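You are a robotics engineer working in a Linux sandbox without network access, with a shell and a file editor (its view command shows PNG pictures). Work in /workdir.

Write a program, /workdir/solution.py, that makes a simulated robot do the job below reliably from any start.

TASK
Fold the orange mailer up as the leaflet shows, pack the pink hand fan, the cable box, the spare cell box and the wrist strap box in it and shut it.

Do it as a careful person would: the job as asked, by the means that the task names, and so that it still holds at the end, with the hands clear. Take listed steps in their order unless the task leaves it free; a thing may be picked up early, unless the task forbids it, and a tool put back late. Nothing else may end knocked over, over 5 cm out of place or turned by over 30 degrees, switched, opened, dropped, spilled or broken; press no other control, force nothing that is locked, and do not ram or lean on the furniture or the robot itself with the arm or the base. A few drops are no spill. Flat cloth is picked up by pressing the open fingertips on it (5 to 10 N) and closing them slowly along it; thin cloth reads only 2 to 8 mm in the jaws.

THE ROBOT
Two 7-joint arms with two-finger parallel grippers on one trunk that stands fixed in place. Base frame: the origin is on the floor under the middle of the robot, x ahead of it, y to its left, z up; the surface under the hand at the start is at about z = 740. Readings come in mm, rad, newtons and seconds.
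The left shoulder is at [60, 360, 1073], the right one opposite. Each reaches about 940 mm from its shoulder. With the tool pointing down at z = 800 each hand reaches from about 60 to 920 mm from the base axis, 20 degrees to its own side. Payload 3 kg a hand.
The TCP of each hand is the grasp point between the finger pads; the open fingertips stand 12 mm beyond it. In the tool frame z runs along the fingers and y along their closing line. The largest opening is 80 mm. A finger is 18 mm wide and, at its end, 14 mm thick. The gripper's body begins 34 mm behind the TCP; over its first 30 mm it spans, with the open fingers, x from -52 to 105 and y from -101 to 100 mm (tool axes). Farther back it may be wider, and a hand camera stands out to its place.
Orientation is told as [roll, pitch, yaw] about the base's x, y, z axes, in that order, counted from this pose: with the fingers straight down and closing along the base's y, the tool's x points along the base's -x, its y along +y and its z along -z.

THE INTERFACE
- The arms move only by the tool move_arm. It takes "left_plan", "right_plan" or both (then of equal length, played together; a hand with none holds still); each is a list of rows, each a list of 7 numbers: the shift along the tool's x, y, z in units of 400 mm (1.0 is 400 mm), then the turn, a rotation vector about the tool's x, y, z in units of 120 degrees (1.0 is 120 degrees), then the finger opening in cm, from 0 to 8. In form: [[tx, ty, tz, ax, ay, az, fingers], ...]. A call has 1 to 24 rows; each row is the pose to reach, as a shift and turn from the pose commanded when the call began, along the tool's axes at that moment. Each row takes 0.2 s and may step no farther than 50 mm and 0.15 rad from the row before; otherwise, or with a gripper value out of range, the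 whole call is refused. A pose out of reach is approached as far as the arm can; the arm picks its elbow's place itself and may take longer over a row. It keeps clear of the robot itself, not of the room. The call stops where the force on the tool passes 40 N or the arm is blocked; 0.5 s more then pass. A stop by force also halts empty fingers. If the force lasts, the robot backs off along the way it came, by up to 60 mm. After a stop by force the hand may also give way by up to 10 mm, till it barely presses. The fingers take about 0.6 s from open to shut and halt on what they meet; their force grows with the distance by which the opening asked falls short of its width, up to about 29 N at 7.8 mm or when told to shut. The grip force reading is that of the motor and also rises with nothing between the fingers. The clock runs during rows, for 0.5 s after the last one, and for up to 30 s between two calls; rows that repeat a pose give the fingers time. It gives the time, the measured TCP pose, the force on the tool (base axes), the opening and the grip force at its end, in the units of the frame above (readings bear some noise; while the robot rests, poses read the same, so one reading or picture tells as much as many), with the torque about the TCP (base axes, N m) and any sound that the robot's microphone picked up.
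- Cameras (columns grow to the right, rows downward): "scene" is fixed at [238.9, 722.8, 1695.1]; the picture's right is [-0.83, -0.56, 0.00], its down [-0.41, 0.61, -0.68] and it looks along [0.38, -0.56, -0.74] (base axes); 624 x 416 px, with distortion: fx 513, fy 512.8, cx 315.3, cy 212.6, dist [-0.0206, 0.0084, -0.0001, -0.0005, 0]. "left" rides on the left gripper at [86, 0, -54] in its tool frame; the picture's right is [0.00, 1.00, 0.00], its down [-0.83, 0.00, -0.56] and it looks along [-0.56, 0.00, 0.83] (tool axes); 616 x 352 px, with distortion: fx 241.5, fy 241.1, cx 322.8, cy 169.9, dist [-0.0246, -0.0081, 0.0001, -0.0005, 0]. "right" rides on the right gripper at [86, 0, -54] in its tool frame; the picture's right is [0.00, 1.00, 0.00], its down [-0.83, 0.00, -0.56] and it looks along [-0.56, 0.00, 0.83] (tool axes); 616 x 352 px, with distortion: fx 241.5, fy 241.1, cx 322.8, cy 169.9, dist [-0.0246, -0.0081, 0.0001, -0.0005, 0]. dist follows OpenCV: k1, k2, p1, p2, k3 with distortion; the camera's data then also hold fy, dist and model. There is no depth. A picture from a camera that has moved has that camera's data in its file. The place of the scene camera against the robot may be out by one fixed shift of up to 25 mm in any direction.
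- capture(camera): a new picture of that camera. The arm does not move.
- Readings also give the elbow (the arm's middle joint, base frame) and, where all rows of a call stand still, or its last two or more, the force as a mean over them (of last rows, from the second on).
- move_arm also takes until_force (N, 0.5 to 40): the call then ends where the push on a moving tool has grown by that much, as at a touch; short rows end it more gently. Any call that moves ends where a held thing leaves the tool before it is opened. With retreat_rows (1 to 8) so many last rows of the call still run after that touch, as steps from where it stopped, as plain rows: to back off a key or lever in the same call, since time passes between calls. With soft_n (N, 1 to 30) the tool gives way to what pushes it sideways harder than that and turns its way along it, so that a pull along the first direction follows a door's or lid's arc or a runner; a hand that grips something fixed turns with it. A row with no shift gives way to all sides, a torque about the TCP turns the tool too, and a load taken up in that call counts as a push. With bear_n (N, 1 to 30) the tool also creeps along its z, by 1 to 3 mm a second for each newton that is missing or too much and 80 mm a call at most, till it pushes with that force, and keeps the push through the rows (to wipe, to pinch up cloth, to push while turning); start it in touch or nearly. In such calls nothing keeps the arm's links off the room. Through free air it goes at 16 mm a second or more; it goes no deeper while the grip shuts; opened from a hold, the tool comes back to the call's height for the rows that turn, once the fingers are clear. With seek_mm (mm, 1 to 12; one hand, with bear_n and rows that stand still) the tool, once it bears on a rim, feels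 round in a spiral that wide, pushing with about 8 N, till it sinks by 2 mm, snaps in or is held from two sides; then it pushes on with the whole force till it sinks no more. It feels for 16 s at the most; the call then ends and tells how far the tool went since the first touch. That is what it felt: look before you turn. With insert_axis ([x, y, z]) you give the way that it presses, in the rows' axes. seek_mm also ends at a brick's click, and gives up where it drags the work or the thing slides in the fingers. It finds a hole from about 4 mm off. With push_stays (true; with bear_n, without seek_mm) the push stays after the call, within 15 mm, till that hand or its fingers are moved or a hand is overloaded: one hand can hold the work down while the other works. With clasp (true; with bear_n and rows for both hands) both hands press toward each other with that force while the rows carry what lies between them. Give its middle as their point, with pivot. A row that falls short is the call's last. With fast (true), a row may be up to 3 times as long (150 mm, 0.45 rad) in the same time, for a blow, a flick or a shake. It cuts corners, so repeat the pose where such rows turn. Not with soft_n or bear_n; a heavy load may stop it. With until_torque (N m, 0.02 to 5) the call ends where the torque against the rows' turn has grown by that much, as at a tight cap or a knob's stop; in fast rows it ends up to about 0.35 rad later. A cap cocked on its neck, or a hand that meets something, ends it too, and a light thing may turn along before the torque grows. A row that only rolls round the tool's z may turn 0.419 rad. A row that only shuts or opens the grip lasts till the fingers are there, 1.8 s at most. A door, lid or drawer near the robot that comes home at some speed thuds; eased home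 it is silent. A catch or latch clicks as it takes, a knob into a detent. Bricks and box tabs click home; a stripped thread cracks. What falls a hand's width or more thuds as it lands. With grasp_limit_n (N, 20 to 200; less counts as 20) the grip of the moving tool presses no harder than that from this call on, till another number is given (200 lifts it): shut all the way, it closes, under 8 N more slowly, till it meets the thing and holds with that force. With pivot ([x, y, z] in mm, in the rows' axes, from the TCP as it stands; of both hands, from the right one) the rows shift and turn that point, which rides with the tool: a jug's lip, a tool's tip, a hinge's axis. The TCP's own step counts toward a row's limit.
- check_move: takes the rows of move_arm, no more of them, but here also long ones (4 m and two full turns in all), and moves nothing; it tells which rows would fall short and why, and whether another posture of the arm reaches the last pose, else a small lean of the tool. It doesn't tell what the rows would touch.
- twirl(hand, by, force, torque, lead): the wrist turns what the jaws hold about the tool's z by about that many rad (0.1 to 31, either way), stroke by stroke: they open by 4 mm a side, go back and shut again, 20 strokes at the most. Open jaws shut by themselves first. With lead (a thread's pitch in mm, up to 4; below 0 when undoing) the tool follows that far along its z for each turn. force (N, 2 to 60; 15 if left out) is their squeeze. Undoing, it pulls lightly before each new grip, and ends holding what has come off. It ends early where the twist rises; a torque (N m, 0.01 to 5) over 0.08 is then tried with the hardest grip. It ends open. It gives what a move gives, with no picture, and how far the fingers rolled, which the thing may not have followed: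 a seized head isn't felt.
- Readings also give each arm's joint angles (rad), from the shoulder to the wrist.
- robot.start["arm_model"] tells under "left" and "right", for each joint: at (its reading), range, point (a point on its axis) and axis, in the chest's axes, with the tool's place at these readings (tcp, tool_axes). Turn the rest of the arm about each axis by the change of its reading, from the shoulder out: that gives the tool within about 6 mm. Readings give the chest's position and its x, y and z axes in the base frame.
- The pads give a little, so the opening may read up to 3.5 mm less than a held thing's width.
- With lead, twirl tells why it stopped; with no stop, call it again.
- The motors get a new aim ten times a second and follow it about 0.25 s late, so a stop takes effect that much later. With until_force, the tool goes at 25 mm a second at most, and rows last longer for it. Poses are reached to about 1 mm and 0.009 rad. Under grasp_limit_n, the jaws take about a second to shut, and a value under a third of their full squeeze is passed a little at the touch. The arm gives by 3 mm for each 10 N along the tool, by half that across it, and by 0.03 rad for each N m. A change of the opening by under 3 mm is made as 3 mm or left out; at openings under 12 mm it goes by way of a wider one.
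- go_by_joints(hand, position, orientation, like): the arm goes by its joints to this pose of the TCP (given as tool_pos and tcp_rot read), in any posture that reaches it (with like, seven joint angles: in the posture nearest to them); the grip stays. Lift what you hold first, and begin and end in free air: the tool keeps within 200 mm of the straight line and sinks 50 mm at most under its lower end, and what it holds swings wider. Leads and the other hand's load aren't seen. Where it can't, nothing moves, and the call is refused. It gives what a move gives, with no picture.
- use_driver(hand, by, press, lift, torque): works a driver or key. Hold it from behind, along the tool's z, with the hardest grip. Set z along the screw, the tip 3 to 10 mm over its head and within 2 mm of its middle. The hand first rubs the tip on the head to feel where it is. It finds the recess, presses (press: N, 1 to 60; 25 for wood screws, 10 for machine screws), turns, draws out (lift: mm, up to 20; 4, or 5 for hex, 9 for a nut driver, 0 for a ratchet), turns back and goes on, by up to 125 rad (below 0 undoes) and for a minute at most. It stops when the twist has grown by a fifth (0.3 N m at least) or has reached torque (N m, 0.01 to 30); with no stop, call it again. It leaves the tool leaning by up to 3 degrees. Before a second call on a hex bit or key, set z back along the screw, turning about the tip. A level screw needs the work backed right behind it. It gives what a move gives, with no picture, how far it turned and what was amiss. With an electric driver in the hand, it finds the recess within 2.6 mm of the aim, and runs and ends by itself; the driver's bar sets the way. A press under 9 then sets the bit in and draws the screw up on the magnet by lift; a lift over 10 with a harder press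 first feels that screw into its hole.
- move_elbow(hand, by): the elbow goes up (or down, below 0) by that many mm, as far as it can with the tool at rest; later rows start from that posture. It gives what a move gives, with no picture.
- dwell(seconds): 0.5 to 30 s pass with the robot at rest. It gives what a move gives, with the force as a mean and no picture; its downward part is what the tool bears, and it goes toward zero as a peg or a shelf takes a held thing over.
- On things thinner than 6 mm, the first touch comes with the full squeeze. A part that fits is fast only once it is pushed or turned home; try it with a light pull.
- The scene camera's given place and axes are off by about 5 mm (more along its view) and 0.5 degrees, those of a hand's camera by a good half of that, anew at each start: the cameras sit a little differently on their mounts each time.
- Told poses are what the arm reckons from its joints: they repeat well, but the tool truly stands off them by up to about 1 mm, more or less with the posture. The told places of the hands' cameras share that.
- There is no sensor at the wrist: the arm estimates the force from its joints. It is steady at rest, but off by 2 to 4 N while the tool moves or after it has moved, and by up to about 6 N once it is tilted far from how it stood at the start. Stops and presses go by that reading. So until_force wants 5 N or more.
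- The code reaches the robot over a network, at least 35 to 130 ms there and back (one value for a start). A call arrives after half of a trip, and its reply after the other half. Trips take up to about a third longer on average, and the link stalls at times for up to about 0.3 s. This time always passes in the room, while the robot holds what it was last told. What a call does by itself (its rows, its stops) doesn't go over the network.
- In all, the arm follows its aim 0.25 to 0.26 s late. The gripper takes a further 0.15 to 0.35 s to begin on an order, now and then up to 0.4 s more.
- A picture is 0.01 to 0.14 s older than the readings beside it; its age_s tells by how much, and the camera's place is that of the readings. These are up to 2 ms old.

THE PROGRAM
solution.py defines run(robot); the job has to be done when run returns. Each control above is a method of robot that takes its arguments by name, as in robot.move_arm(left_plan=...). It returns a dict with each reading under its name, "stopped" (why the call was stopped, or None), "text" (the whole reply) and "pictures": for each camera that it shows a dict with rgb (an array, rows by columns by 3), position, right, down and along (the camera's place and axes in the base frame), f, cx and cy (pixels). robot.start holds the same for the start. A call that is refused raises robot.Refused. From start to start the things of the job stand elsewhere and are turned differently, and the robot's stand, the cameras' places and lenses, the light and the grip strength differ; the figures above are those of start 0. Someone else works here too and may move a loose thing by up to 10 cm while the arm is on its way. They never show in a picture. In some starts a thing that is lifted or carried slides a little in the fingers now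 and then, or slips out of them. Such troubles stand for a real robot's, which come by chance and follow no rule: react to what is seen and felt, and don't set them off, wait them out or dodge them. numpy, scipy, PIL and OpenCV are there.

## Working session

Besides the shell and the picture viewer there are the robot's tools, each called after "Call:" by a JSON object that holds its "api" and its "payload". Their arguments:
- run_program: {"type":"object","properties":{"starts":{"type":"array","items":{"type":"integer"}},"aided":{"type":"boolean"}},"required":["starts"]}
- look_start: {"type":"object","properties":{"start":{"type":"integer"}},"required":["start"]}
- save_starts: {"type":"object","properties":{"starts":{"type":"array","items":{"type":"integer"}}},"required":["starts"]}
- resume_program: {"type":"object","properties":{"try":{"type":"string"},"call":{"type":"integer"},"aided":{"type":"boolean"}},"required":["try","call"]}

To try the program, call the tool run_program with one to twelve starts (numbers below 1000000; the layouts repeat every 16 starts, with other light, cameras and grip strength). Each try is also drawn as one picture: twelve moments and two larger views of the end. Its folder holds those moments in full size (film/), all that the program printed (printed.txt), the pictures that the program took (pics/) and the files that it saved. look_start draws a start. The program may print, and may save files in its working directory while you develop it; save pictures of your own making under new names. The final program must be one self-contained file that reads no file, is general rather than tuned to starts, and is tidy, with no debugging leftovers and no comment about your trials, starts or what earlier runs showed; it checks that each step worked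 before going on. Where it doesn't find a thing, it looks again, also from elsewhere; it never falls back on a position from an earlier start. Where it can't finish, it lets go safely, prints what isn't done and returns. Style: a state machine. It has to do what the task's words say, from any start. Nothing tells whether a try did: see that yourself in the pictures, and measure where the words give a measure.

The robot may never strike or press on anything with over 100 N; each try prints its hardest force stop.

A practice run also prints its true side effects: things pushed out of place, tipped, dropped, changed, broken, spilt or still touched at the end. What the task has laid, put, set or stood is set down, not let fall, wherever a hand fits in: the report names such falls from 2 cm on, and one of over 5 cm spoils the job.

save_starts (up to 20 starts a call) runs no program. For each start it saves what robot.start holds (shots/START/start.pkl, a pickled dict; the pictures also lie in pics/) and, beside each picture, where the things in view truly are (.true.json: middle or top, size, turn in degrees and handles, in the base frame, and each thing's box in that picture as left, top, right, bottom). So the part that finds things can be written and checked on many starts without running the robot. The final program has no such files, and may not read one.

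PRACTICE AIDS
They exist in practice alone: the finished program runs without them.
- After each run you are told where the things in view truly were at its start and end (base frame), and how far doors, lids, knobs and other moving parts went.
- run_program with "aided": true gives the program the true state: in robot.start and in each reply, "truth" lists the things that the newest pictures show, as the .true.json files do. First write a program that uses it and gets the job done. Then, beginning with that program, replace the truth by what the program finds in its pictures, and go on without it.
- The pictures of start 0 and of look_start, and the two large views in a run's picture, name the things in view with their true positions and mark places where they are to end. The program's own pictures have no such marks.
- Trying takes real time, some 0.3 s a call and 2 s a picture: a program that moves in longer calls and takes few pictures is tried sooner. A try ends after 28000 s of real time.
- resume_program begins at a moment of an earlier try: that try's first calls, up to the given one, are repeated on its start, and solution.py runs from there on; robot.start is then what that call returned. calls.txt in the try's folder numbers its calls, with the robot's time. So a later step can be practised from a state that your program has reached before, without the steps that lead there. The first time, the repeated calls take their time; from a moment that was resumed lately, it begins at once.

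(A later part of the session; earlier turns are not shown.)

Call:
{"api": "run_program", "payload": {"starts": [94,95,98,100,104,105,106,107,108,109], "aided": true}}

```text
start 94: the program ran to its end; ended at 1048 s after 571 calls; force stops 3, the hardest at 52 N; side effects: none; picture: runs/077_start94/film.png
truly, at the start (base frame, mm): orange mailer middle [415.0, -29.0, 741.0], turned -78.0 degrees; pink hand fan middle [422.0, 288.0, 765.0], turned -11.0 degrees; orange mailer inside top [418.0, -28.0, 743.0], turned -78.0 degrees; cable box middle [707.0, -285.0, 750.0], turned -163.0 degrees; spare cell box middle [678.0, -428.0, 752.0], turned -146.0 degrees; wrist strap box middle [437.0, -384.0, 749.0], turned 53.0 degrees; orange mailer back wall middle [519.0, -6.0, 741.0], turned to -0.0 degrees (shut 90.0, open 0.0); orange mailer left back ear middle [487.0, 132.0, 741.0], turned to 0.0 degrees (shut 90.0, open 0.0); orange mailer lid middle [621.0, 16.0, 741.0], turned to -0.0 degrees (shut 90.0, open 0.0); orange mailer left lid wing middle [594.0, 144.0, 741.0], turned to 0.0 degrees (shut 90.0, open 0.0); orange mailer left outer wall middle [382.0, 119.0, 741.0], turned to 0.0 degrees (shut 90.0, open 0.0); orange mailer right back ear middle [548.0, -145.0, 741.0], turned to 0.0 degrees (shut 90.0, open 0.0); orange mailer left wall top middle [374.0, 159.0, 741.0], turned to 0.0 degrees (shut 90.0, open 0.0); orange mailer right lid wing middle [650.0, -111.0, 741.0], turned to 0.0 degrees (shut 90.0, open 0.0); orange mailer tuck flap middle [720.0, 38.0, 741.0], turned to -0.0 degrees (shut 90.0, open 0.0); orange mailer left inner wall middle [365.0, 198.0, 741.0], turned to 0.0 degrees (shut 90.0, open 0.0)
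truly, at the end (base frame, mm): orange mailer middle [459.0, -42.0, 741.0], turned -91.0 degrees; pink hand fan middle [485.0, -37.0, 768.0], turned -91.0 degrees; orange mailer inside top [463.0, -42.0, 743.0], turned -91.0 degrees; cable box middle [437.0, -27.0, 753.0], turned 178.0 degrees; spare cell box middle [437.0, 24.0, 755.0], turned 180.0 degrees; wrist strap box middle [430.0, -89.0, 752.0], turned -3.0 degrees; orange mailer right lid wing middle [485.0, -148.0, 878.0], turned to 82.3 degrees (shut 90.0, open 0.0); orange mailer left lid wing middle [489.0, 62.0, 878.0], turned to 85.4 degrees (shut 90.0, open 0.0); orange mailer tuck flap middle [474.0, -42.0, 968.0], turned to 45.6 degrees (shut 90.0, open 0.0); orange mailer right wall top middle [457.0, -152.0, 816.0], turned to 92.6 degrees (shut 90.0, open 0.0); orange mailer left wall top middle [461.0, 68.0, 816.0], turned to 93.0 degrees (shut 90.0, open 0.0); orange mailer right outer wall middle [457.0, -156.0, 779.0], turned to 89.7 degrees (shut 90.0, open 0.0); orange mailer right inner wall middle [457.0, -148.0, 779.0], turned to 86.8 degrees (shut 90.0, open 0.0); orange mailer lid middle [515.0, -43.0, 883.0], turned to 9.7 degrees (shut 90.0, open 0.0); orange mailer left outer wall middle [461.0, 71.0, 779.0], turned to 89.7 degrees (shut 90.0, open 0.0); orange mailer left inner wall middle [461.0, 64.0, 779.0], turned to 86.5 degrees (shut 90.0, open 0.0)
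truly, parts that move: orange mailer back wall turns from 90 (shut) to 0 (open) degrees: -0 at the start, -0 to 146.5 on the way, 90.9 at the end; orange mailer left back ear turns from 90 (shut) to 0 (open) degrees: 0 at the start, -24.8 to 142.7 on the way, 89.6 at the end; orange mailer lid turns from 90 (shut) to 0 (open) degrees: -0 at the start, -1.1 to 27.6 on the way, 9.7 at the end; orange mailer left lid wing turns from 90 (shut) to 0 (open) degrees: 0 at the start, 0 to 144.1 on the way, 85.4 at the end; orange mailer left outer wall turns from 90 (shut) to 0 (open) degrees: 0 at the start, 0 to 90.3 on the way, 89.7 at the end; orange mailer right back ear turns from 90 (shut) to 0 (open) degrees: 0 at the start, -24.8 to 142.9 on the way, 89.6 at the end; orange mailer left wall top turns from 90 (shut) to 0 (open) degrees: 0 at the start, 0 to 99.4 on the way, 93 at the end; orange mailer right lid wing turns from 90 (shut) to 0 (open) degrees: 0 at the start, 0 to 144.4 on the way, 82.3 at the end
FAIL raise_flap(front) stopped in row 2 (left hand): the force on the tool passed its limit a
FAIL shut(1) stopped in row 12 (right hand): the force on the tool changed by as mu
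FAIL shut(1) stopped in row 12 (right hand): the force on the tool passed its limit
FAIL recover row 19 was out of reach
FAIL recover row 2 was out of reach
FAIL recover row 1 was out of reach
FAIL recover row 1 was out of reach
FAIL recover row 1 was out of reach
FAIL recover row 1 was out of reach

start 95: the program ran to its end; ended at 1102 s after 577 calls; force stops 3, the hardest at 48 N; side effects: none; picture: runs/077_start95/film.png
truly, at the start (base frame, mm): orange mailer middle [503.0, -149.0, 741.0], turned -69.0 degrees; pink hand fan middle [370.0, 307.0, 765.0], turned 25.0 degrees; orange mailer inside top [507.0, -148.0, 743.0], turned -69.0 degrees; cable box middle [518.0, -533.0, 750.0], turned 19.0 degrees; spare cell box middle [410.0, -436.0, 752.0], turned -143.0 degrees; wrist strap box middle [590.0, -476.0, 749.0], turned -78.0 degrees; orange mailer left outer wall middle [451.0, -8.0, 741.0], turned to 0.0 degrees (shut 90.0, open 0.0); orange mailer left wall top middle [436.0, 30.0, 741.0], turned to 0.0 degrees (shut 90.0, open 0.0); orange mailer left back ear middle [553.0, 20.0, 741.0], turned to 0.0 degrees (shut 90.0, open 0.0); orange mailer left inner wall middle [422.0, 68.0, 741.0], turned to 0.0 degrees (shut 90.0, open 0.0); orange mailer left front ear middle [355.0, -54.0, 741.0], turned to -0.0 degrees (shut 90.0, open 0.0); orange mailer back wall middle [603.0, -112.0, 741.0], turned to -0.0 degrees (shut 90.0, open 0.0); orange mailer right front ear middle [454.0, -318.0, 741.0], turned to -0.0 degrees (shut 90.0, open 0.0); orange mailer front wall middle [404.0, -186.0, 741.0], turned to 0.0 degrees (shut 90.0, open 0.0); orange mailer left lid wing middle [657.0, 47.0, 741.0], turned to 0.0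 degrees (shut 90.0, open 0.0); orange mailer lid middle [702.0, -75.0, 741.0], turned to 0.0 degrees (shut 90.0, open 0.0)
truly, at the end (base frame, mm): orange mailer right wall top middle [446.0, -183.0, 816.0], turned to 90.9 degrees (shut 90.0, open 0.0); orange mailer left wall top middle [451.0, 38.0, 816.0], turned to 92.0 degrees (shut 90.0, open 0.0); orange mailer right outer wall middle [446.0, -186.0, 779.0], turned to 89.6 degrees (shut 90.0, open 0.0); orange mailer left outer wall middle [451.0, 41.0, 779.0], turned to 89.7 degrees (shut 90.0, open 0.0); orange mailer right inner wall middle [446.0, -179.0, 779.0], turned to 88.5 degrees (shut 90.0, open 0.0); orange mailer left inner wall middle [451.0, 34.0, 779.0], turned to 88.3 degrees (shut 90.0, open 0.0); mailer leaflet middle [754.0, 359.0, 873.0], turned -89.0 degrees; orange mailer lid middle [449.0, -73.0, 814.0], turned to 91.2 degrees (shut 90.0, open 0.0); orange mailer front wall middle [379.0, -71.0, 779.0], turned to 89.3 degrees (shut 90.0, open 0.0); blue cell middle [563.0, 576.0, 776.0], turned -93.0 degrees
truly, parts that move: orange mailer left outer wall turns from 90 (shut) to 0 (open) degrees: 0 at the start, 0 to 90.3 on the way, 89.7 at the end; orange mailer left wall top turns from 90 (shut) to 0 (open) degrees: 0 at the start, 0 to 99.5 on the way, 92 at the end; orange mailer left back ear turns from 90 (shut) to 0 (open) degrees: 0 at the start, -22.5 to 142.2 on the way, 89.6 at the end; orange mailer left inner wall turns from 90 (shut) to 0 (open) degrees: 0 at the start, 0 to 109.8 on the way, 88.3 at the end; orange mailer left front ear turns from 90 (shut) to 0 (open) degrees: -0 at the start, -21.4 to 145.9 on the way, 89.6 at the end; orange mailer back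 wall turns from 90 (shut) to 0 (open) degrees: -0 at the start, -0 to 145.7 on the way, 90.8 at the end; orange mailer right front ear turns from 90 (shut) to 0 (open) degrees: -0 at the start, -21.4 to 147.2 on the way, 89.6 at the end; orange mailer front wall turns from 90 (shut) to 0 (open) degrees: 0 at the start, 0 to 144.3 on the way, 89.3 at the end
FAIL raise_flap(front) stopped in row 8 (left hand): the force on the tool passed its limit a
FAIL move_mailer(front) stopped in row 8 (right hand): the force on the tool passed its limit

start 98: the program ran to its end; ended at 1106 s after 578 calls; force stops 0; side effects: none; picture: runs/077_start98/film.png
truly, at the start (base frame, mm): orange mailer middle [527.0, -2.0, 741.0], turned -83.0 degrees; pink hand fan middle [553.0, 292.0, 765.0], turned 5.0 degrees; orange mailer inside top [531.0, -2.0, 743.0], turned -83.0 degrees; cable box middle [605.0, -384.0, 750.0], turned 115.0 degrees; spare cell box middle [510.0, -324.0, 752.0], turned -164.0 degrees; wrist strap box middle [711.0, -302.0, 749.0], turned 172.0 degrees; orange mailer right inner wall middle [556.0, -232.0, 741.0], turned to 0.0 degrees (shut 90.0, open 0.0); orange mailer right wall top middle [551.0, -192.0, 741.0], turned to 0.0 degrees (shut 90.0, open 0.0); orange mailer right outer wall middle [546.0, -152.0, 741.0], turned to 0.0 degrees (shut 90.0, open 0.0); orange mailer left outer wall middle [509.0, 148.0, 741.0], turned to 0.0 degrees (shut 90.0, open 0.0); orange mailer left wall top middle [503.0, 188.0, 741.0], turned to 0.0 degrees (shut 90.0, open 0.0); orange mailer right back ear middle [649.0, -129.0, 741.0], turned to 0.0 degrees (shut 90.0, open 0.0); orange mailer left inner wall middle [498.0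, 228.0, 741.0], turned to 0.0 degrees (shut 90.0, open 0.0); orange mailer right front ear middle [441.0, -155.0, 741.0], turned to -0.0 degrees (shut 90.0, open 0.0); orange mailer left back ear middle [614.0, 151.0, 741.0], turned to 0.0 degrees (shut 90.0, open 0.0); orange mailer left front ear middle [405.0, 125.0, 741.0], turned to -0.0 degrees (shut 90.0, open 0.0)
truly, at the end (base frame, mm): orange mailer left wall top middle [504.0, 134.0, 817.0], turned to 90.1 degrees (shut 90.0, open 0.0); orange mailer right wall top middle [504.0, -86.0, 816.0], turned to 94.8 degrees (shut 90.0, open 0.0); orange mailer left outer wall middle [504.0, 138.0, 779.0], turned to 89.6 degrees (shut 90.0, open 0.0); orange mailer right outer wall middle [504.0, -89.0, 779.0], turned to 89.7 degrees (shut 90.0, open 0.0); orange mailer left lid wing middle [504.0, 126.0, 786.0], turned to 89.2 degrees (shut 90.0, open 0.0); orange mailer right lid wing middle [504.0, -79.0, 786.0], turned to 88.6 degrees (shut 90.0, open 0.0); orange mailer left inner wall middle [504.0, 130.0, 779.0], turned to 89.4 degrees (shut 90.0, open 0.0); orange mailer right inner wall middle [504.0, -83.0, 779.0], turned to 85.2 degrees (shut 90.0, open 0.0); orange mailer lid middle [504.0, 24.0, 814.0], turned to 91.0 degrees (shut 90.0, open 0.0); orange mailer front wall middle [434.0, 24.0, 779.0], turned to 89.3 degrees (shut 90.0, open 0.0); thumb nut middle [503.0, 625.0, 750.0], turned -85.0 degrees; orange bush middle [570.0, 626.0, 748.0], turned -91.0 degrees; blue cell middle [713.0, 626.0, 776.0], turned -93.0 degrees; mailer leaflet middle [908.0, 425.0, 873.0], turned -86.0 degrees
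truly, parts that move: orange mailer right inner wall turns from 90 (shut) to 0 (open) degrees: 0 at the start, 0 to 109.7 on the way, 85.2 at the end; orange mailer right wall top turns from 90 (shut) to 0 (open) degrees: 0 at the start, 0 to 94.8 on the way, 94.8 at the end; orange mailer right outer wall turns from 90 (shut) to 0 (open) degrees: 0 at the start, -1 to 90.3 on the way, 89.7 at the end; orange mailer left outer wall turns from 90 (shut) to 0 (open) degrees: 0 at the start, -0.2 to 90.3 on the way, 89.6 at the end; orange mailer left wall top turns from 90 (shut) to 0 (open) degrees: 0 at the start, 0 to 99.4 on the way, 90.1 at the end; orange mailer right back ear turns from 90 (shut) to 0 (open) degrees: 0 at the start, -22.9 to 143.4 on the way, 89.6 at the end; orange mailer left inner wall turns from 90 (shut) to 0 (open) degrees: 0 at the start, 0 to 105.4 on the way, 89.4 at the end; orange mailer right front ear turns from 90 (shut) to 0 (open) degrees: -0 at the start, -21.1 to 145.6 on the way, 89.6 at the end
FAIL shut(-1) the box is no longer held

start 100: the program ran to its end; ended at 967 s after 509 calls; force stops 1, the hardest at 40 N; side effects: none; picture: runs/077_start100/film.png
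truly, at the start (base frame, mm): orange mailer middle [568.0, -195.0, 741.0], turned 26.0 degrees; pink hand fan middle [511.0, 243.0, 765.0], turned -5.0 degrees; orange mailer inside top [566.0, -192.0, 743.0], turned 26.0 degrees; cable box middle [355.0, -462.0, 750.0], turned -136.0 degrees; spare cell box middle [483.0, -420.0, 752.0], turned 161.0 degrees; wrist strap box middle [550.0, -507.0, 749.0], turned -84.0 degrees; orange mailer right back ear middle [649.0, -39.0, 741.0], turned to 0.0 degrees (shut 90.0, open 0.0); orange mailer left front ear middle [486.0, -351.0, 741.0], turned to -0.0 degrees (shut 90.0, open 0.0); orange mailer right lid wing middle [593.0, 53.0, 741.0], turned to 0.0 degrees (shut 90.0, open 0.0); orange mailer right outer wall middle [704.0, -130.0, 741.0], turned to 0.0 degrees (shut 90.0, open 0.0); orange mailer right wall top middle [741.0, -112.0, 741.0], turned to 0.0 degrees (shut 90.0, open 0.0); orange mailer back wall middle [521.0, -99.0, 741.0], turned to -0.0 degrees (shut 90.0, open 0.0); orange mailer right inner wall middle [777.0, -94.0, 741.0], turned to 0.0 degrees (shut 90.0, open 0.0); orange mailer lid middle [476.0, -5.0, 741.0], turned to 0.0 degrees (shut 90.0, open 0.0); orange mailer left inner wall middle [359.0, -296.0, 741.0], turned to 0.0 degrees (shut 90.0, open 0.0); orange mailer left wall top middle [395.0, -279.0, 741.0], turned to 0.0 degrees (shut 90.0, open 0.0)
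truly, at the end (base frame, mm): orange mailer right wall top middle [439.0, -174.0, 817.0], turned to 90.3 degrees (shut 90.0, open 0.0); orange mailer left wall top middle [438.0, 46.0, 817.0], turned to 90.0 degrees (shut 90.0, open 0.0); orange mailer right outer wall middle [439.0, -178.0, 779.0], turned to 89.6 degrees (shut 90.0, open 0.0); orange mailer right lid wing middle [439.0, -166.0, 786.0], turned to 89.2 degrees (shut 90.0, open 0.0); orange mailer left outer wall middle [438.0, 49.0, 779.0], turned to 89.6 degrees (shut 90.0, open 0.0); orange mailer right inner wall middle [439.0, -170.0, 779.0], turned to 89.1 degrees (shut 90.0, open 0.0); orange mailer left lid wing middle [439.0, 38.0, 786.0], turned to 89.2 degrees (shut 90.0, open 0.0); orange mailer left inner wall middle [438.0, 42.0, 780.0], turned to 89.5 degrees (shut 90.0, open 0.0); mailer leaflet middle [778.0, 336.0, 873.0], turned -100.0 degrees; orange mailer lid middle [439.0, -64.0, 814.0], turned to 91.0 degrees (shut 90.0, open 0.0); orange mailer front wall middle [369.0, -64.0, 779.0], turned to 89.3 degrees (shut 90.0, open 0.0); blue cell middle [563.0, 576.0, 776.0], turned -93.0 degrees
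truly, parts that move: orange mailer right back ear turns from 90 (shut) to 0 (open) degrees: 0 at the start, -22 to 141 on the way, 89.6 at the end; orange mailer left front ear turns from 90 (shut) to 0 (open) degrees: -0 at the start, -23.4 to 146.2 on the way, 89.6 at the end; orange mailer right lid wing turns from 90 (shut) to 0 (open) degrees: 0 at the start, 0 to 144.4 on the way, 89.2 at the end; orange mailer right outer wall turns from 90 (shut) to 0 (open) degrees: 0 at the start, 0 to 90.3 on the way, 89.6 at the end; orange mailer right wall top turns from 90 (shut) to 0 (open) degrees: 0 at the start, 0 to 91.2 on the way, 90.3 at the end; orange mailer back wall turns from 90 (shut) to 0 (open) degrees: -0 at the start, -0 to 145.5 on the way, 91 at the end; orange mailer right inner wall turns from 90 (shut) to 0 (open) degrees: 0 at the start, 0 to 107.3 on the way, 89.1 at the end; orange mailer lid turns from 90 (shut) to 0 (open) degrees: 0 at the start, -1.7 to 91 on the way, 91 at the end

start 104: the program ran to its end; ended at 1026 s after 543 calls; force stops 0; side effects: none; picture: runs/077_start104/film.png
truly, at the start (base frame, mm): orange mailer middle [449.0, -10.0, 741.0], turned -107.0 degrees; pink hand fan middle [357.0, 358.0, 765.0], turned 38.0 degrees; orange mailer inside top [453.0, -12.0, 743.0], turned -107.0 degrees; cable box middle [349.0, -369.0, 750.0], turned -157.0 degrees; spare cell box middle [522.0, -360.0, 752.0], turned 44.0 degrees; wrist strap box middle [585.0, -467.0, 749.0], turned 107.0 degrees; orange mailer left lid wing middle [690.0, 53.0, 741.0], turned to 0.0 degrees (shut 90.0, open 0.0); orange mailer left back ear middle [590.0, 95.0, 741.0], turned to 0.0 degrees (shut 90.0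, open 0.0); mailer leaflet middle [784.0, 399.0, 873.0], turned -78.0 degrees; orange mailer left inner wall middle [516.0, 212.0, 741.0], turned to 0.0 degrees (shut 90.0, open 0.0); orange mailer left wall top middle [504.0, 173.0, 741.0], turned to 0.0 degrees (shut 90.0, open 0.0); orange mailer right inner wall middle [382.0, -233.0, 741.0], turned to 0.0 degrees (shut 90.0, open 0.0); orange mailer left outer wall middle [492.0, 134.0, 741.0], turned to 0.0 degrees (shut 90.0, open 0.0); orange mailer right lid wing middle [615.0, -197.0, 741.0], turned to 0.0 degrees (shut 90.0, open 0.0); orange mailer right back ear middle [509.0, -176.0, 741.0], turned to 0.0 degrees (shut 90.0, open 0.0); orange mailer lid middle [651.0, -71.0, 741.0], turned to -0.0 degrees (shut 90.0, open 0.0)
truly, at the end (base frame, mm): orange mailer left wall top middle [494.0, 78.0, 816.0], turned to 93.0 degrees (shut 90.0, open 0.0); orange mailer right wall top middle [493.0, -143.0, 817.0], turned to 89.1 degrees (shut 90.0, open 0.0); orange mailer left outer wall middle [494.0, 81.0, 779.0], turned to 89.7 degrees (shut 90.0, open 0.0); orange mailer right outer wall middle [493.0, -146.0, 779.0], turned to 89.6 degrees (shut 90.0, open 0.0); orange mailer left lid wing middle [495.0, 70.0, 786.0], turned to 89.2 degrees (shut 90.0, open 0.0); orange mailer left inner wall middle [494.0, 74.0, 779.0], turned to 86.4 degrees (shut 90.0, open 0.0); orange mailer right inner wall middle [493.0, -139.0, 780.0], turned to 90.3 degrees (shut 90.0, open 0.0); mailer leaflet middle [784.0, 399.0, 873.0], turned -78.0 degrees; orange mailer lid middle [494.0, -32.0, 814.0], turned to 91.2 degrees (shut 90.0, open 0.0); orange mailer front wall middle [424.0, -32.0, 779.0], turned to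 89.3 degrees (shut 90.0, open 0.0); blue cell middle [563.0, 626.0, 776.0], turned -93.0 degrees
truly, parts that move: orange mailer left lid wing turns from 90 (shut) to 0 (open) degrees: 0 at the start, 0 to 144.3 on the way, 89.2 at the end; orange mailer left back ear turns from 90 (shut) to 0 (open) degrees: 0 at the start, -21.7 to 141.5 on the way, 89.6 at the end; orange mailer left inner wall turns from 90 (shut) to 0 (open) degrees: 0 at the start, 0 to 99.6 on the way, 86.4 at the end; orange mailer left wall top turns from 90 (shut) to 0 (open) degrees: 0 at the start, 0 to 99.5 on the way, 93 at the end; orange mailer right inner wall turns from 90 (shut) to 0 (open) degrees: 0 at the start, 0 to 108.2 on the way, 90.3 at the end; orange mailer left outer wall turns from 90 (shut) to 0 (open) degrees: 0 at the start, 0 to 90.3 on the way, 89.7 at the end; orange mailer right lid wing turns from 90 (shut) to 0 (open) degrees: 0 at the start, 0 to 144 on the way, 89.2 at the end; orange mailer right back ear turns from 90 (shut) to 0 (open) degrees: 0 at the start, -21.7 to 142.3 on the way, 89.6 at the end

start 105: the program ran to its end; ended at 1123 s after 592 calls; force stops 4, the hardest at 40 N; side effects: none; picture: runs/077_start105/film.png
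truly, at the start (base frame, mm): orange mailer middle [528.0, -112.0, 741.0], turned 47.0 degrees; pink hand fan middle [613.0, 361.0, 765.0], turned 32.0 degrees; orange mailer inside top [526.0, -110.0, 743.0], turned 47.0 degrees; cable box middle [598.0, -365.0, 750.0], turned 81.0 degrees; spare cell box middle [684.0, -410.0, 752.0], turned 109.0 degrees; wrist strap box middle [705.0, -336.0, 749.0], turned -9.0 degrees; orange mailer left inner wall middle [370.0, -282.0, 741.0], turned to 0.0 degrees (shut 90.0, open 0.0); orange mailer left wall top middle [398.0, -253.0, 741.0], turned to 0.0 degrees (shut 90.0, open 0.0); orange mailer left front ear middle [509.0, -288.0, 741.0], turned to -0.0 degrees (shut 90.0, open 0.0); orange mailer left outer wall middle [426.0, -223.0, 741.0], turned to 0.0 degrees (shut 90.0, open 0.0); orange mailer left back ear middle [355.0, -144.0, 741.0], turned to 0.0 degrees (shut 90.0, open 0.0); orange mailer right back ear middle [548.0, 63.0, 741.0], turned to 0.0 degrees (shut 90.0, open 0.0); orange mailer right lid wing middle [462.0, 128.0, 741.0], turned to 0.0 degrees (shut 90.0, open 0.0); orange mailer front wall middle [606.0, -185.0, 741.0], turned to 0.0 degrees (shut 90.0, open 0.0); orange mailer right wall top middle [659.0, 28.0, 741.0], turned to 0.0 degrees (shut 90.0, open 0.0); orange mailer right outer wall middle [631.0, -2.0, 741.0], turned to -0.0 degrees (shut 90.0, open 0.0)
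truly, at the end (base frame, mm): orange mailer right wall top middle [485.0, -159.0, 817.0], turned to 90.1 degrees (shut 90.0, open 0.0); orange mailer left wall top middle [483.0, 61.0, 816.0], turned to 90.7 degrees (shut 90.0, open 0.0); orange mailer right outer wall middle [485.0, -162.0, 779.0], turned to 89.6 degrees (shut 90.0, open 0.0); orange mailer left outer wall middle [483.0, 65.0, 779.0], turned to 89.6 degrees (shut 90.0, open 0.0); orange mailer right inner wall middle [485.0, -155.0, 779.0], turned to 89.3 degrees (shut 90.0, open 0.0); orange mailer left lid wing middle [484.0, 53.0, 786.0], turned to 89.2 degrees (shut 90.0, open 0.0); orange mailer left inner wall middle [483.0, 57.0, 779.0], turned to 88.8 degrees (shut 90.0, open 0.0); orange mailer lid middle [484.0, -49.0, 814.0], turned to 91.1 degrees (shut 90.0, open 0.0); orange mailer front wall middle [415.0, -50.0, 779.0], turned to 89.4 degrees (shut 90.0, open 0.0); mailer leaflet middle [881.0, 347.0, 873.0], turned -99.0 degrees
truly, parts that move: orange mailer left inner wall turns from 90 (shut) to 0 (open) degrees: 0 at the start, 0 to 104 on the way, 88.8 at the end; orange mailer left wall top turns from 90 (shut) to 0 (open) degrees: 0 at the start, 0 to 98.2 on the way, 90.7 at the end; orange mailer left front ear turns from 90 (shut) to 0 (open) degrees: -0 at the start, -22.3 to 146 on the way, 89.6 at the end; orange mailer left outer wall turns from 90 (shut) to 0 (open) degrees: 0 at the start, -1.1 to 90.3 on the way, 89.6 at the end; orange mailer left back ear turns from 90 (shut) to 0 (open) degrees: 0 at the start, -23.9 to 140.5 on the way, 89.6 at the end; orange mailer right back ear turns from 90 (shut) to 0 (open) degrees: 0 at the start, -23.9 to 142 on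 the way, 89.6 at the end; orange mailer right lid wing turns from 90 (shut) to 0 (open) degrees: 0 at the start, 0 to 145.8 on the way, 89.2 at the end; orange mailer front wall turns from 90 (shut) to 0 (open) degrees: 0 at the start, 0 to 144.6 on the way, 89.4 at the end
FAIL raise_flap(front) stopped in row 5 (left hand): the force on the tool passed its limit a
FAIL raise_flap(front) stopped in row 7 (left hand): the force on the tool passed its limit a
FAIL raise_flap(front) stopped in row 2 (left hand): the force on the tool passed its limit a
FAIL raise_flap(front) stopped in row 2 (left hand): the force on the tool passed its limit a

start 106: the program ran to its end; ended at 953 s after 504 calls; force stops 0; side effects: none; picture: runs/077_start106/film.png
truly, at the start (base frame, mm): orange mailer middle [533.0, 34.0, 741.0], turned -73.0 degrees; pink hand fan middle [520.0, 448.0, 765.0], turned -6.0 degrees; orange mailer inside top [537.0, 35.0, 743.0], turned -73.0 degrees; cable box middle [483.0, -345.0, 750.0], turned -144.0 degrees; spare cell box middle [638.0, -340.0, 752.0], turned -91.0 degrees; wrist strap box middle [761.0, -208.0, 749.0], turned 129.0 degrees; orange mailer right inner wall middle [601.0, -188.0, 741.0], turned to 0.0 degrees (shut 90.0, open 0.0); orange mailer left back ear middle [592.0, 200.0, 741.0], turned to 0.0 degrees (shut 90.0, open 0.0); orange mailer left lid wing middle [697.0, 221.0, 741.0], turned to 0.0 degrees (shut 90.0, open 0.0); orange mailer right wall top middle [589.0, -150.0, 741.0], turned to 0.0 degrees (shut 90.0, open 0.0); orange mailer left wall top middle [476.0, 217.0, 741.0], turned to 0.0 degrees (shut 90.0, open 0.0); orange mailer left outer wall middle [488.0, 178.0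, 741.0], turned to 0.0 degrees (shut 90.0, open 0.0); orange mailer left inner wall middle [464.0, 256.0, 741.0], turned to 0.0 degrees (shut 90.0, open 0.0); orange mailer right outer wall middle [577.0, -110.0, 741.0], turned to -0.0 degrees (shut 90.0, open 0.0); orange mailer back wall middle [635.0, 65.0, 741.0], turned to -0.0 degrees (shut 90.0, open 0.0); orange mailer right front ear middle [474.0, -132.0, 741.0], turned to -0.0 degrees (shut 90.0, open 0.0)
truly, at the end (base frame, mm): orange mailer right wall top middle [499.0, -94.0, 817.0], turned to 83.4 degrees (shut 90.0, open 0.0); orange mailer left wall top middle [501.0, 126.0, 816.0], turned to 90.4 degrees (shut 90.0, open 0.0); orange mailer right outer wall middle [499.0, -97.0, 779.0], turned to 89.7 degrees (shut 90.0, open 0.0); orange mailer left outer wall middle [501.0, 130.0, 779.0], turned to 89.6 degrees (shut 90.0, open 0.0); orange mailer left lid wing middle [502.0, 119.0, 786.0], turned to 89.2 degrees (shut 90.0, open 0.0); orange mailer right inner wall middle [499.0, -90.0, 780.0], turned to 96.0 degrees (shut 90.0, open 0.0); orange mailer lid middle [501.0, 16.0, 814.0], turned to 91.2 degrees (shut 90.0, open 0.0); orange mailer front wall middle [431.0, 17.0, 779.0], turned to 89.3 degrees (shut 90.0, open 0.0)
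truly, parts that move: orange mailer right inner wall turns from 90 (shut) to 0 (open) degrees: 0 at the start, 0 to 116 on the way, 96 at the end; orange mailer left back ear turns from 90 (shut) to 0 (open) degrees: 0 at the start, -23.2 to 140.7 on the way, 89.6 at the end; orange mailer left lid wing turns from 90 (shut) to 0 (open) degrees: 0 at the start, 0 to 144.6 on the way, 89.2 at the end; orange mailer right wall top turns from 90 (shut) to 0 (open) degrees: 0 at the start, 0 to 83.8 on the way, 83.4 at the end; orange mailer left wall top turns from 90 (shut) to 0 (open) degrees: 0 at the start, 0 to 99.5 on the way, 90.4 at the end; orange mailer left outer wall turns from 90 (shut) to 0 (open) degrees: 0 at the start, 0 to 90.3 on the way, 89.6 at the end; orange mailer left inner wall turns from 90 (shut) to 0 (open) degrees: 0 at the start, 0 to 107.1 on the way, 89.1 at the end; orange mailer right outer wall turns from 90 (shut) to 0 (open) degrees: -0 at the start, -0 to 90.3 on the way, 89.7 at the end

start 107: the program ran to its end; ended at 1005 s after 528 calls; force stops 2, the hardest at 40 N; side effects: none; picture: runs/077_start107/film.png
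truly, at the start (base frame, mm): orange mailer middle [523.0, -93.0, 741.0], turned -105.0 degrees; pink hand fan middle [519.0, 312.0, 765.0], turned 13.0 degrees; orange mailer inside top [527.0, -94.0, 743.0], turned -105.0 degrees; cable box middle [595.0, -372.0, 750.0], turned -109.0 degrees; spare cell box middle [446.0, -511.0, 752.0], turned -49.0 degrees; wrist strap box middle [572.0, -454.0, 749.0], turned 133.0 degrees; orange mailer left back ear middle [662.0, 15.0, 741.0], turned to 0.0 degrees (shut 90.0, open 0.0); orange mailer left outer wall middle [564.0, 52.0, 741.0], turned to 0.0 degrees (shut 90.0, open 0.0); orange mailer left wall top middle [574.0, 92.0, 741.0], turned to 0.0 degrees (shut 90.0, open 0.0); orange mailer left inner wall middle [585.0, 131.0, 741.0], turned to 0.0 degrees (shut 90.0, open 0.0); orange mailer back wall middle [626.0, -121.0, 741.0], turned to -0.0 degrees (shut 90.0, open 0.0); orange mailer left lid wing middle [763.0, -24.0, 741.0], turned to 0.0 degrees (shut 90.0, open 0.0); orange mailer right inner wall middle [461.0, -317.0, 741.0], turned to 0.0 degrees (shut 90.0, open 0.0); orange mailer left front ear middle [460.0, 71.0, 741.0], turned to -0.0 degrees (shut 90.0, open 0.0); orange mailer right wall top middle [472.0, -278.0, 741.0], turned to 0.0 degrees (shut 90.0, open 0.0); orange mailer lid middle [727.0, -149.0, 741.0], turned to 0.0 degrees (shut 90.0, open 0.0)
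truly, at the end (base frame, mm): orange mailer right wall top middle [501.0, -113.0, 817.0], turned to 89.3 degrees (shut 90.0, open 0.0); orange mailer left wall top middle [503.0, 107.0, 816.0], turned to 94.4 degrees (shut 90.0, open 0.0); orange mailer left outer wall middle [503.0, 110.0, 779.0], turned to 89.7 degrees (shut 90.0, open 0.0); orange mailer right outer wall middle [501.0, -117.0, 779.0], turned to 89.6 degrees (shut 90.0, open 0.0); orange mailer left lid wing middle [504.0, 99.0, 786.0], turned to 89.2 degrees (shut 90.0, open 0.0); orange mailer right inner wall middle [501.0, -110.0, 780.0], turned to 90.2 degrees (shut 90.0, open 0.0); orange mailer lid middle [503.0, -3.0, 814.0], turned to 90.9 degrees (shut 90.0, open 0.0); blue cell middle [663.0, 576.0, 776.0], turned -93.0 degrees; orange mailer tuck flap middle [436.0, -3.0, 778.0], turned to 88.7 degrees (shut 90.0, open 0.0); orange mailer front wall middle [433.0, -3.0, 779.0], turned to 89.3 degrees (shut 90.0, open 0.0); mailer leaflet middle [882.0, 356.0, 873.0], turned -87.0 degrees
truly, parts that move: orange mailer left back ear turns from 90 (shut) to 0 (open) degrees: 0 at the start, -22.2 to 140.4 on the way, 89.6 at the end; orange mailer left outer wall turns from 90 (shut) to 0 (open) degrees: 0 at the start, 0 to 90.3 on the way, 89.7 at the end; orange mailer left wall top turns from 90 (shut) to 0 (open) degrees: 0 at the start, 0 to 99.4 on the way, 94.4 at the end; orange mailer left inner wall turns from 90 (shut) to 0 (open) degrees: 0 at the start, 0 to 100.5 on the way, 85 at the end; orange mailer back wall turns from 90 (shut) to 0 (open) degrees: -0 at the start, -0 to 145.6 on the way, 91 at the end; orange mailer left lid wing turns from 90 (shut) to 0 (open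) degrees: 0 at the start, 0 to 153.1 on the way, 89.2 at the end; orange mailer right inner wall turns from 90 (shut) to 0 (open) degrees: 0 at the start, 0 to 109.3 on the way, 90.2 at the end; orange mailer left front ear turns from 90 (shut) to 0 (open) degrees: -0 at the start, -23.5 to 146.4 on the way, 89.6 at the end
FAIL shut(1) stopped in row 6 (left hand): the force on the tool passed its limit a

start 108: the program ran to its end; ended at 1047 s after 565 calls; force stops 1, the hardest at 40 N; side effects: none; picture: runs/077_start108/film.png
truly, at the start (base frame, mm): orange mailer middle [598.0, 13.0, 741.0], turned -32.0 degrees; pink hand fan middle [634.0, 424.0, 765.0], turned 5.0 degrees; orange mailer inside top [600.0, 17.0, 743.0], turned -32.0 degrees; cable box middle [476.0, -212.0, 750.0], turned 137.0 degrees; spare cell box middle [567.0, -235.0, 752.0], turned 168.0 degrees; wrist strap box middle [692.0, -299.0, 749.0], turned -134.0 degrees; orange mailer back wall middle [654.0, 104.0, 741.0], turned to -0.0 degrees (shut 90.0, open 0.0); orange mailer left back ear middle [533.0, 177.0, 741.0], turned to 0.0 degrees (shut 90.0, open 0.0); orange mailer left lid wing middle [598.0, 263.0, 741.0], turned to 0.0 degrees (shut 90.0, open 0.0); orange mailer lid middle [709.0, 193.0, 741.0], turned to 0.0 degrees (shut 90.0, open 0.0); orange mailer left outer wall middle [469.0, 93.0, 741.0], turned to -0.0 degrees (shut 90.0, open 0.0); orange mailer left wall top middle [434.0, 114.0, 741.0], turned to 0.0 degrees (shut 90.0, open 0.0); orange mailer left inner wall middle [400.0, 135.0, 741.0], turned to 0.0 degrees (shut 90.0, open 0.0); orange mailer right back ear middle [773.0, 29.0, 741.0], turned to 0.0 degrees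 (shut 90.0, open 0.0); orange mailer tuck flap middle [762.0, 279.0, 741.0], turned to -0.0 degrees (shut 90.0, open 0.0); orange mailer right lid wing middle [820.0, 125.0, 741.0], turned to 0.0 degrees (shut 90.0, open 0.0)
truly, at the end (base frame, mm): orange mailer right wall top middle [495.0, -103.0, 816.0], turned to 92.4 degrees (shut 90.0, open 0.0); orange mailer left wall top middle [492.0, 117.0, 817.0], turned to 89.8 degrees (shut 90.0, open 0.0); orange mailer right outer wall middle [495.0, -107.0, 779.0], turned to 89.7 degrees (shut 90.0, open 0.0); orange mailer left outer wall middle [492.0, 120.0, 779.0], turned to 89.6 degrees (shut 90.0, open 0.0); orange mailer right lid wing middle [495.0, -96.0, 786.0], turned to 88.8 degrees (shut 90.0, open 0.0); orange mailer left lid wing middle [493.0, 109.0, 786.0], turned to 89.2 degrees (shut 90.0, open 0.0); orange mailer right inner wall middle [495.0, -100.0, 779.0], turned to 87.5 degrees (shut 90.0, open 0.0); orange mailer lid middle [494.0, 7.0, 814.0], turned to 91.1 degrees (shut 90.0, open 0.0); orange mailer back wall middle [562.0, 8.0, 779.0], turned to 90.9 degrees (shut 90.0, open 0.0); orange mailer front wall middle [424.0, 6.0, 779.0], turned to 89.3 degrees (shut 90.0, open 0.0)
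truly, parts that move: orange mailer back wall turns from 90 (shut) to 0 (open) degrees: -0 at the start, -0 to 146.3 on the way, 90.9 at the end; orange mailer left back ear turns from 90 (shut) to 0 (open) degrees: 0 at the start, -24.3 to 143 on the way, 89.6 at the end; orange mailer left lid wing turns from 90 (shut) to 0 (open) degrees: 0 at the start, 0 to 146.2 on the way, 89.2 at the end; orange mailer lid turns from 90 (shut) to 0 (open) degrees: 0 at the start, -1.1 to 91.1 on the way, 91.1 at the end; orange mailer left outer wall turns from 90 (shut) to 0 (open) degrees: -0 at the start, -0 to 90.3 on the way, 89.6 at the end; orange mailer left wall top turns from 90 (shut) to 0 (open) degrees: 0 at the start, 0 to 99.5 on the way, 89.8 at the end; orange mailer left inner wall turns from 90 (shut) to 0 (open) degrees: 0 at the start, 0 to 107.7 on the way, 89.6 at the end; orange mailer right back ear turns from 90 (shut) to 0 (open) degrees: 0 at the start, -24.3 to 142.6 on the way, 89.6 at the end
FAIL raise_flap(front) stopped in row 5 (left hand): the force on the tool passed its limit a

start 109: the program ran to its end; ended at 999 s after 526 calls; force stops 0; side effects: none; picture: runs/077_start109/film.png
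truly, at the start (base frame, mm): orange mailer middle [695.0, -172.0, 741.0], turned 66.0 degrees; pink hand fan middle [522.0, 263.0, 765.0], turned -37.0 degrees; orange mailer inside top [692.0, -170.0, 743.0], turned 66.0 degrees; cable box middle [438.0, -464.0, 750.0], turned -165.0 degrees; spare cell box middle [740.0, -499.0, 752.0], turned -100.0 degrees; wrist strap box middle [646.0, -516.0, 749.0], turned 93.0 degrees; orange mailer right lid wing middle [553.0, 33.0, 741.0], turned to 0.0 degrees (shut 90.0, open 0.0); orange mailer right back ear middle [656.0, 0.0, 741.0], turned to 0.0 degrees (shut 90.0, open 0.0); orange mailer lid middle [502.0, -87.0, 741.0], turned to 0.0 degrees (shut 90.0, open 0.0); orange mailer back wall middle [598.0, -129.0, 741.0], turned to -0.0 degrees (shut 90.0, open 0.0); orange mailer left inner wall middle [602.0, -385.0, 741.0], turned to 0.0 degrees (shut 90.0, open 0.0); orange mailer right outer wall middle [756.0, -34.0, 741.0], turned to 0.0 degrees (shut 90.0, open 0.0); orange mailer right wall top middle [772.0, 4.0, 741.0], turned to 0.0 degrees (shut 90.0, open 0.0); orange mailer left wall top middle [618.0, -348.0, 741.0], turned to 0.0 degrees (shut 90.0, open 0.0); orange mailer right inner wall middle [788.0, 41.0, 741.0], turned to 0.0 degrees (shut 90.0, open 0.0); orange mailer tuck flap middle [409.0, -46.0, 741.0], turned to -0.0 degrees (shut 90.0, open 0.0)
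truly, at the end (base frame, mm): orange mailer left wall top middle [502.0, 80.0, 817.0], turned to 90.0 degrees (shut 90.0, open 0.0); orange mailer right wall top middle [500.0, -141.0, 817.0], turned to 90.1 degrees (shut 90.0, open 0.0); orange mailer left outer wall middle [502.0, 83.0, 779.0], turned to 89.6 degrees (shut 90.0, open 0.0); orange mailer right outer wall middle [500.0, -144.0, 779.0], turned to 89.6 degrees (shut 90.0, open 0.0); orange mailer left inner wall middle [502.0, 76.0, 780.0], turned to 89.4 degrees (shut 90.0, open 0.0); orange mailer right inner wall middle [500.0, -137.0, 779.0], turned to 89.3 degrees (shut 90.0, open 0.0); orange mailer lid middle [501.0, -31.0, 814.0], turned to 91.1 degrees (shut 90.0, open 0.0); orange mailer tuck flap middle [434.0, -30.0, 778.0], turned to 88.6 degrees (shut 90.0, open 0.0); orange mailer front wall middle [431.0, -30.0, 779.0], turned to 89.3 degrees (shut 90.0, open 0.0); blue cell middle [663.0, 576.0, 776.0], turned -93.0 degrees; mailer leaflet middle [917.0, 332.0, 873.0], turned -88.0 degrees
truly, parts that move: orange mailer right lid wing turns from 90 (shut) to 0 (open) degrees: 0 at the start, 0 to 146.1 on the way, 89.2 at the end; orange mailer right back ear turns from 90 (shut) to 0 (open) degrees: 0 at the start, -21.5 to 143.5 on the way, 89.6 at the end; orange mailer lid turns from 90 (shut) to 0 (open) degrees: 0 at the start, -1.4 to 91.1 on the way, 91.1 at the end; orange mailer back wall turns from 90 (shut) to 0 (open) degrees: -0 at the start, -0 to 145.3 on the way, 90.9 at the end; orange mailer left inner wall turns from 90 (shut) to 0 (open) degrees: 0 at the start, 0 to 108.3 on the way, 89.4 at the end; orange mailer right outer wall turns from 90 (shut) to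 0 (open) degrees: 0 at the start, 0 to 90.3 on the way, 89.6 at the end; orange mailer right wall top turns from 90 (shut) to 0 (open) degrees: 0 at the start, -0.1 to 98.3 on the way, 90.1 at the end; orange mailer left wall top turns from 90 (shut) to 0 (open) degrees: 0 at the start, 0 to 99.3 on the way, 90 at the end
```

```bash
cd /workdir; awk '/^## .* shut/{on=1} on' runs/077_start94/log.txt | cut -c1-230 | head -75
```

```text
## 513 shut(1) t=926
514  l[-283.3,-2.8,187.1]F[1,0,0]g80  lsw-12
515  l[-182.2,-4.9,129.0]F[-2,2,1]g80 B=90 lsw21
517  l[-122.2,-6.1,100.9]F[-2,1,1]g80  lsw27
518  l[-121.9,-6.2,95.2]F[1,-1,2]g80  lsw28
519  l[-122.2,-7.3,87.8]F[-1,0,33]g80  lsw28
520  r[-25.4,58.9,318.3]F[1,-1,0]g80 
521  r[-25.8,62.2,249.9]F[0,-1,-2]g80 
522  r[-25.2,63.4,250.2]F[0,0,-2]g4 lid=1
523  r[-26.2,26.0,205.1]F[1,-1,5]g4 lid=3 tuck=95
524  l[-123.9,-7.6,86.3]F[-1,1,28]g80 r[-26.1,26.1,204.9]F[0,-1,5]g4  lsw28
525  r[-25.2,32.0,231.3]F[0,-2,0]g4 tuck=51
526  r[-25.2,31.7,231.6]F[1,-2,0]g30 lid=1 tuck=46
527  r[-25.9,28.2,306.1]F[2,-2,-1]g30 
528  r[-25.0,104.0,207.2]F[1,1,-1]g0 
529  r[-25.9,31.2,192.6]F[3,2,1]g0 Lin=86 Ltop=93 Rw=84 lid=26 !stopped in row 12 (right hand): the force on the tool changed by as much as was asked; the commanded pose now lies on the row's line,as far along as 
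## FAIL shut(1): stopped in row 12 (right hand): the force on the tool changed by as much as was asked; the commanded pose now lies on the row's line, as far along as the tool got
## 529 recover t=974
530  r[-28.2,34.0,192.4]F[2,2,0]g16 M[459,-42,741]-91t0 Lw=86 Rw=86 lid=28
531  r[-27.7,47.2,245.1]F[1,0,-1]g16 Lw=85 lid=12
532  l[-125.8,-6.7,86.6]F[-1,1,3]g80  lsw28
533  l[-264.3,-8.4,113.7]F[2,-1,1]g80 Rw=82 lsw18
534  l[-264.1,-8.8,299.7]F[-1,1,0]g80 r[-28.4,47.8,298.9]F[1,0,-1]g16 Rtop=93
535  l[-304.0,23.8,273.3]F[2,-1,0]g80 r[285.9,36.6,272.1]F[1,0,0]g80 Rin=87 lsw-14
536  l[-306.4,25.6,270.9]F[0,-1,0]g80 r[299.3,36.4,270.4]F[2,-1,1]g80  lsw-15
537  r[300.1,35.8,271.9]F[1,0,0]g80 
538  l[-306.5,25.6,271.5]F[2,-1,0]g80 
539  l[-304.0,-84.0,271.3]F[-1,1,0]g80 r[302.3,-73.4,272.2]F[1,0,0]g80 
542  l[-305.5,24.5,272.3]F[0,1,-1]g80 r[300.3,36.2,272.7]F[1,1,-1]g80 
543  l[-306.2,25.2,271.2]F[0,1,0]g80 r[300.1,36.2,271.5]F[1,0,-1]g80 
  seen 458,-42,-91 agree 0.93 err -1.1,0.4,-0.4 lid=13/nan tuck=44/45 Rw=81/82 Lw=84/85
## 545 shut(1) t=998
546  l[-283.8,-2.3,187.5]F[0,0,0]g80 
547  l[-183.5,-4.5,129.5]F[-2,0,2]g80 
549  l[-124.2,-5.4,100.7]F[-2,2,1]g80  lsw17
550  l[-123.5,-4.9,95.3]F[-1,1,2]g80  lsw17
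551  l[-124.7,-7.6,86.6]F[-2,1,24]g80  lsw18
552  r[-25.3,-52.0,265.8]F[2,-1,0]g80  rsw-51
553  r[-25.2,4.7,229.8]F[1,-2,1]g80  rsw-52
554  r[-25.9,5.0,229.6]F[1,-2,1]g5  rsw-52
555  r[-25.3,-0.2,201.7]F[1,-1,4]g6 F=91 lid=15 tuck=82 rJ3=1.91 rsw-67 !stopped in row 12 (right hand): the force on the tool passed its limit at 52 N (the readings are from after the stop); the commanded pose is now the m
## FAIL shut(1): stopped in row 12 (right hand): the force on the tool passed its limit at 52 N (the readings are from after the stop); the commanded pose is now the measured one
## 555 recover t=1024
556  r[-25.4,0.2,201.4]F[2,-2,5]g22 tuck=71 rJ3=1.90 rsw-67
557  r[-25.9,-135.3,176.3]F[1,0,2]g21 lid=10 tuck=46 rJ3=2.12 rsw-45
558  l[-124.9,-7.2,86.7]F[-2,1,6]g80  lsw18
559  l[-263.6,-6.4,112.9]F[-1,2,1]g80 
560  l[-263.4,-6.7,299.9]F[0,1,0]g80 r[-26.5,-135.2,299.2]F[1,0,1]g21  rsw-36
561  l[-298.3,19.5,276.7]F[1,0,0]g80 r[231.7,0.4,276.7]F[1,0,0]g80  rJ6=-0.57 !right hand out of reach,approached as far as the arm can: row 19 (row 19: joint 6 at its end (1 is at the shoulder); short by 13.0 mm and 0.07 rad)
## FAIL recover: row 19 was out of reach
## 561 recover t=1040
562  r[231.5,1.1,276.6]F[1,0,0]g80  rJ6=-0.57
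563  r[233.2,-2.6,287.3]F[1,0,-1]g80  rJ5=-2.87 rJ6=-0.57 !right hand out of reach,approached as far as the arm can: row 2 (row 2: joint 5,6 at its end (1 is at the shoulder); short by 7.0 mm and 0.0 rad)
## FAIL recover: row 2 was out of reach
## 563 recover t=1042
564  r[233.1,-2.8,287.4]F[1,0,-1]g80  rJ5=-2.87 rJ6=-0.57
565  r[234.3,-4.6,289.2]F[1,0,-1]g80  rJ5=-2.86 rJ6=-0.57 !right hand out of reach,approached as far as the arm can: row 1 (row 1: joint 5,6 at its end (1 is at the shoulder); short by 6.0 mm and 0.0 rad)
## FAIL recover: row 1 was out of reach
## 565 recover t=1043
566  r[234.2,-4.6,289.3]F[0,0,0]g80  rJ5=-2.86 rJ6=-0.57
567  r[235.1,-5.9,292.5]F[1,0,-1]g80  rJ5=-2.86 rJ6=-0.58 !right hand out of reach,approached as far as the arm can: row 1 (row 1: joint 5,6 at its end (1 is at the shoulder); short by 6.0 mm and 0.0 rad)
## FAIL recover: row 1 was out of reach
## 567 recover t=1045
568  r[235.1,-5.9,292.3]F[1,0,-1]g80  rJ5=-2.86 rJ6=-0.58
569  r[235.5,-7.5,295.5]F[1,-1,-1]g80  rJ5=-2.87 rJ6=-0.57 !right hand out of reach,approached as far as the arm can: row 1 (row 1: joint 5,6 at its end (1 is at the shoulder); short by 6.0 mm and 0.0 rad)
## FAIL recover: row 1 was out of reach
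## 569 recover t=1046
570  r[235.5,-7.3,295.5]F[1,-1,-1]g80  rJ5=-2.87 rJ6=-0.57
571  r[236.0,-8.5,297.5]F[1,0,0]g80  rJ5=-2.87 rJ6=-0.57 !right hand out of reach,approached as far as the arm can: row 1 (row 1: joint 5,6 at its end (1 is at the shoulder); short by 7.0 mm and 0.0 rad)
## FAIL recover: row 1 was out of reach
```

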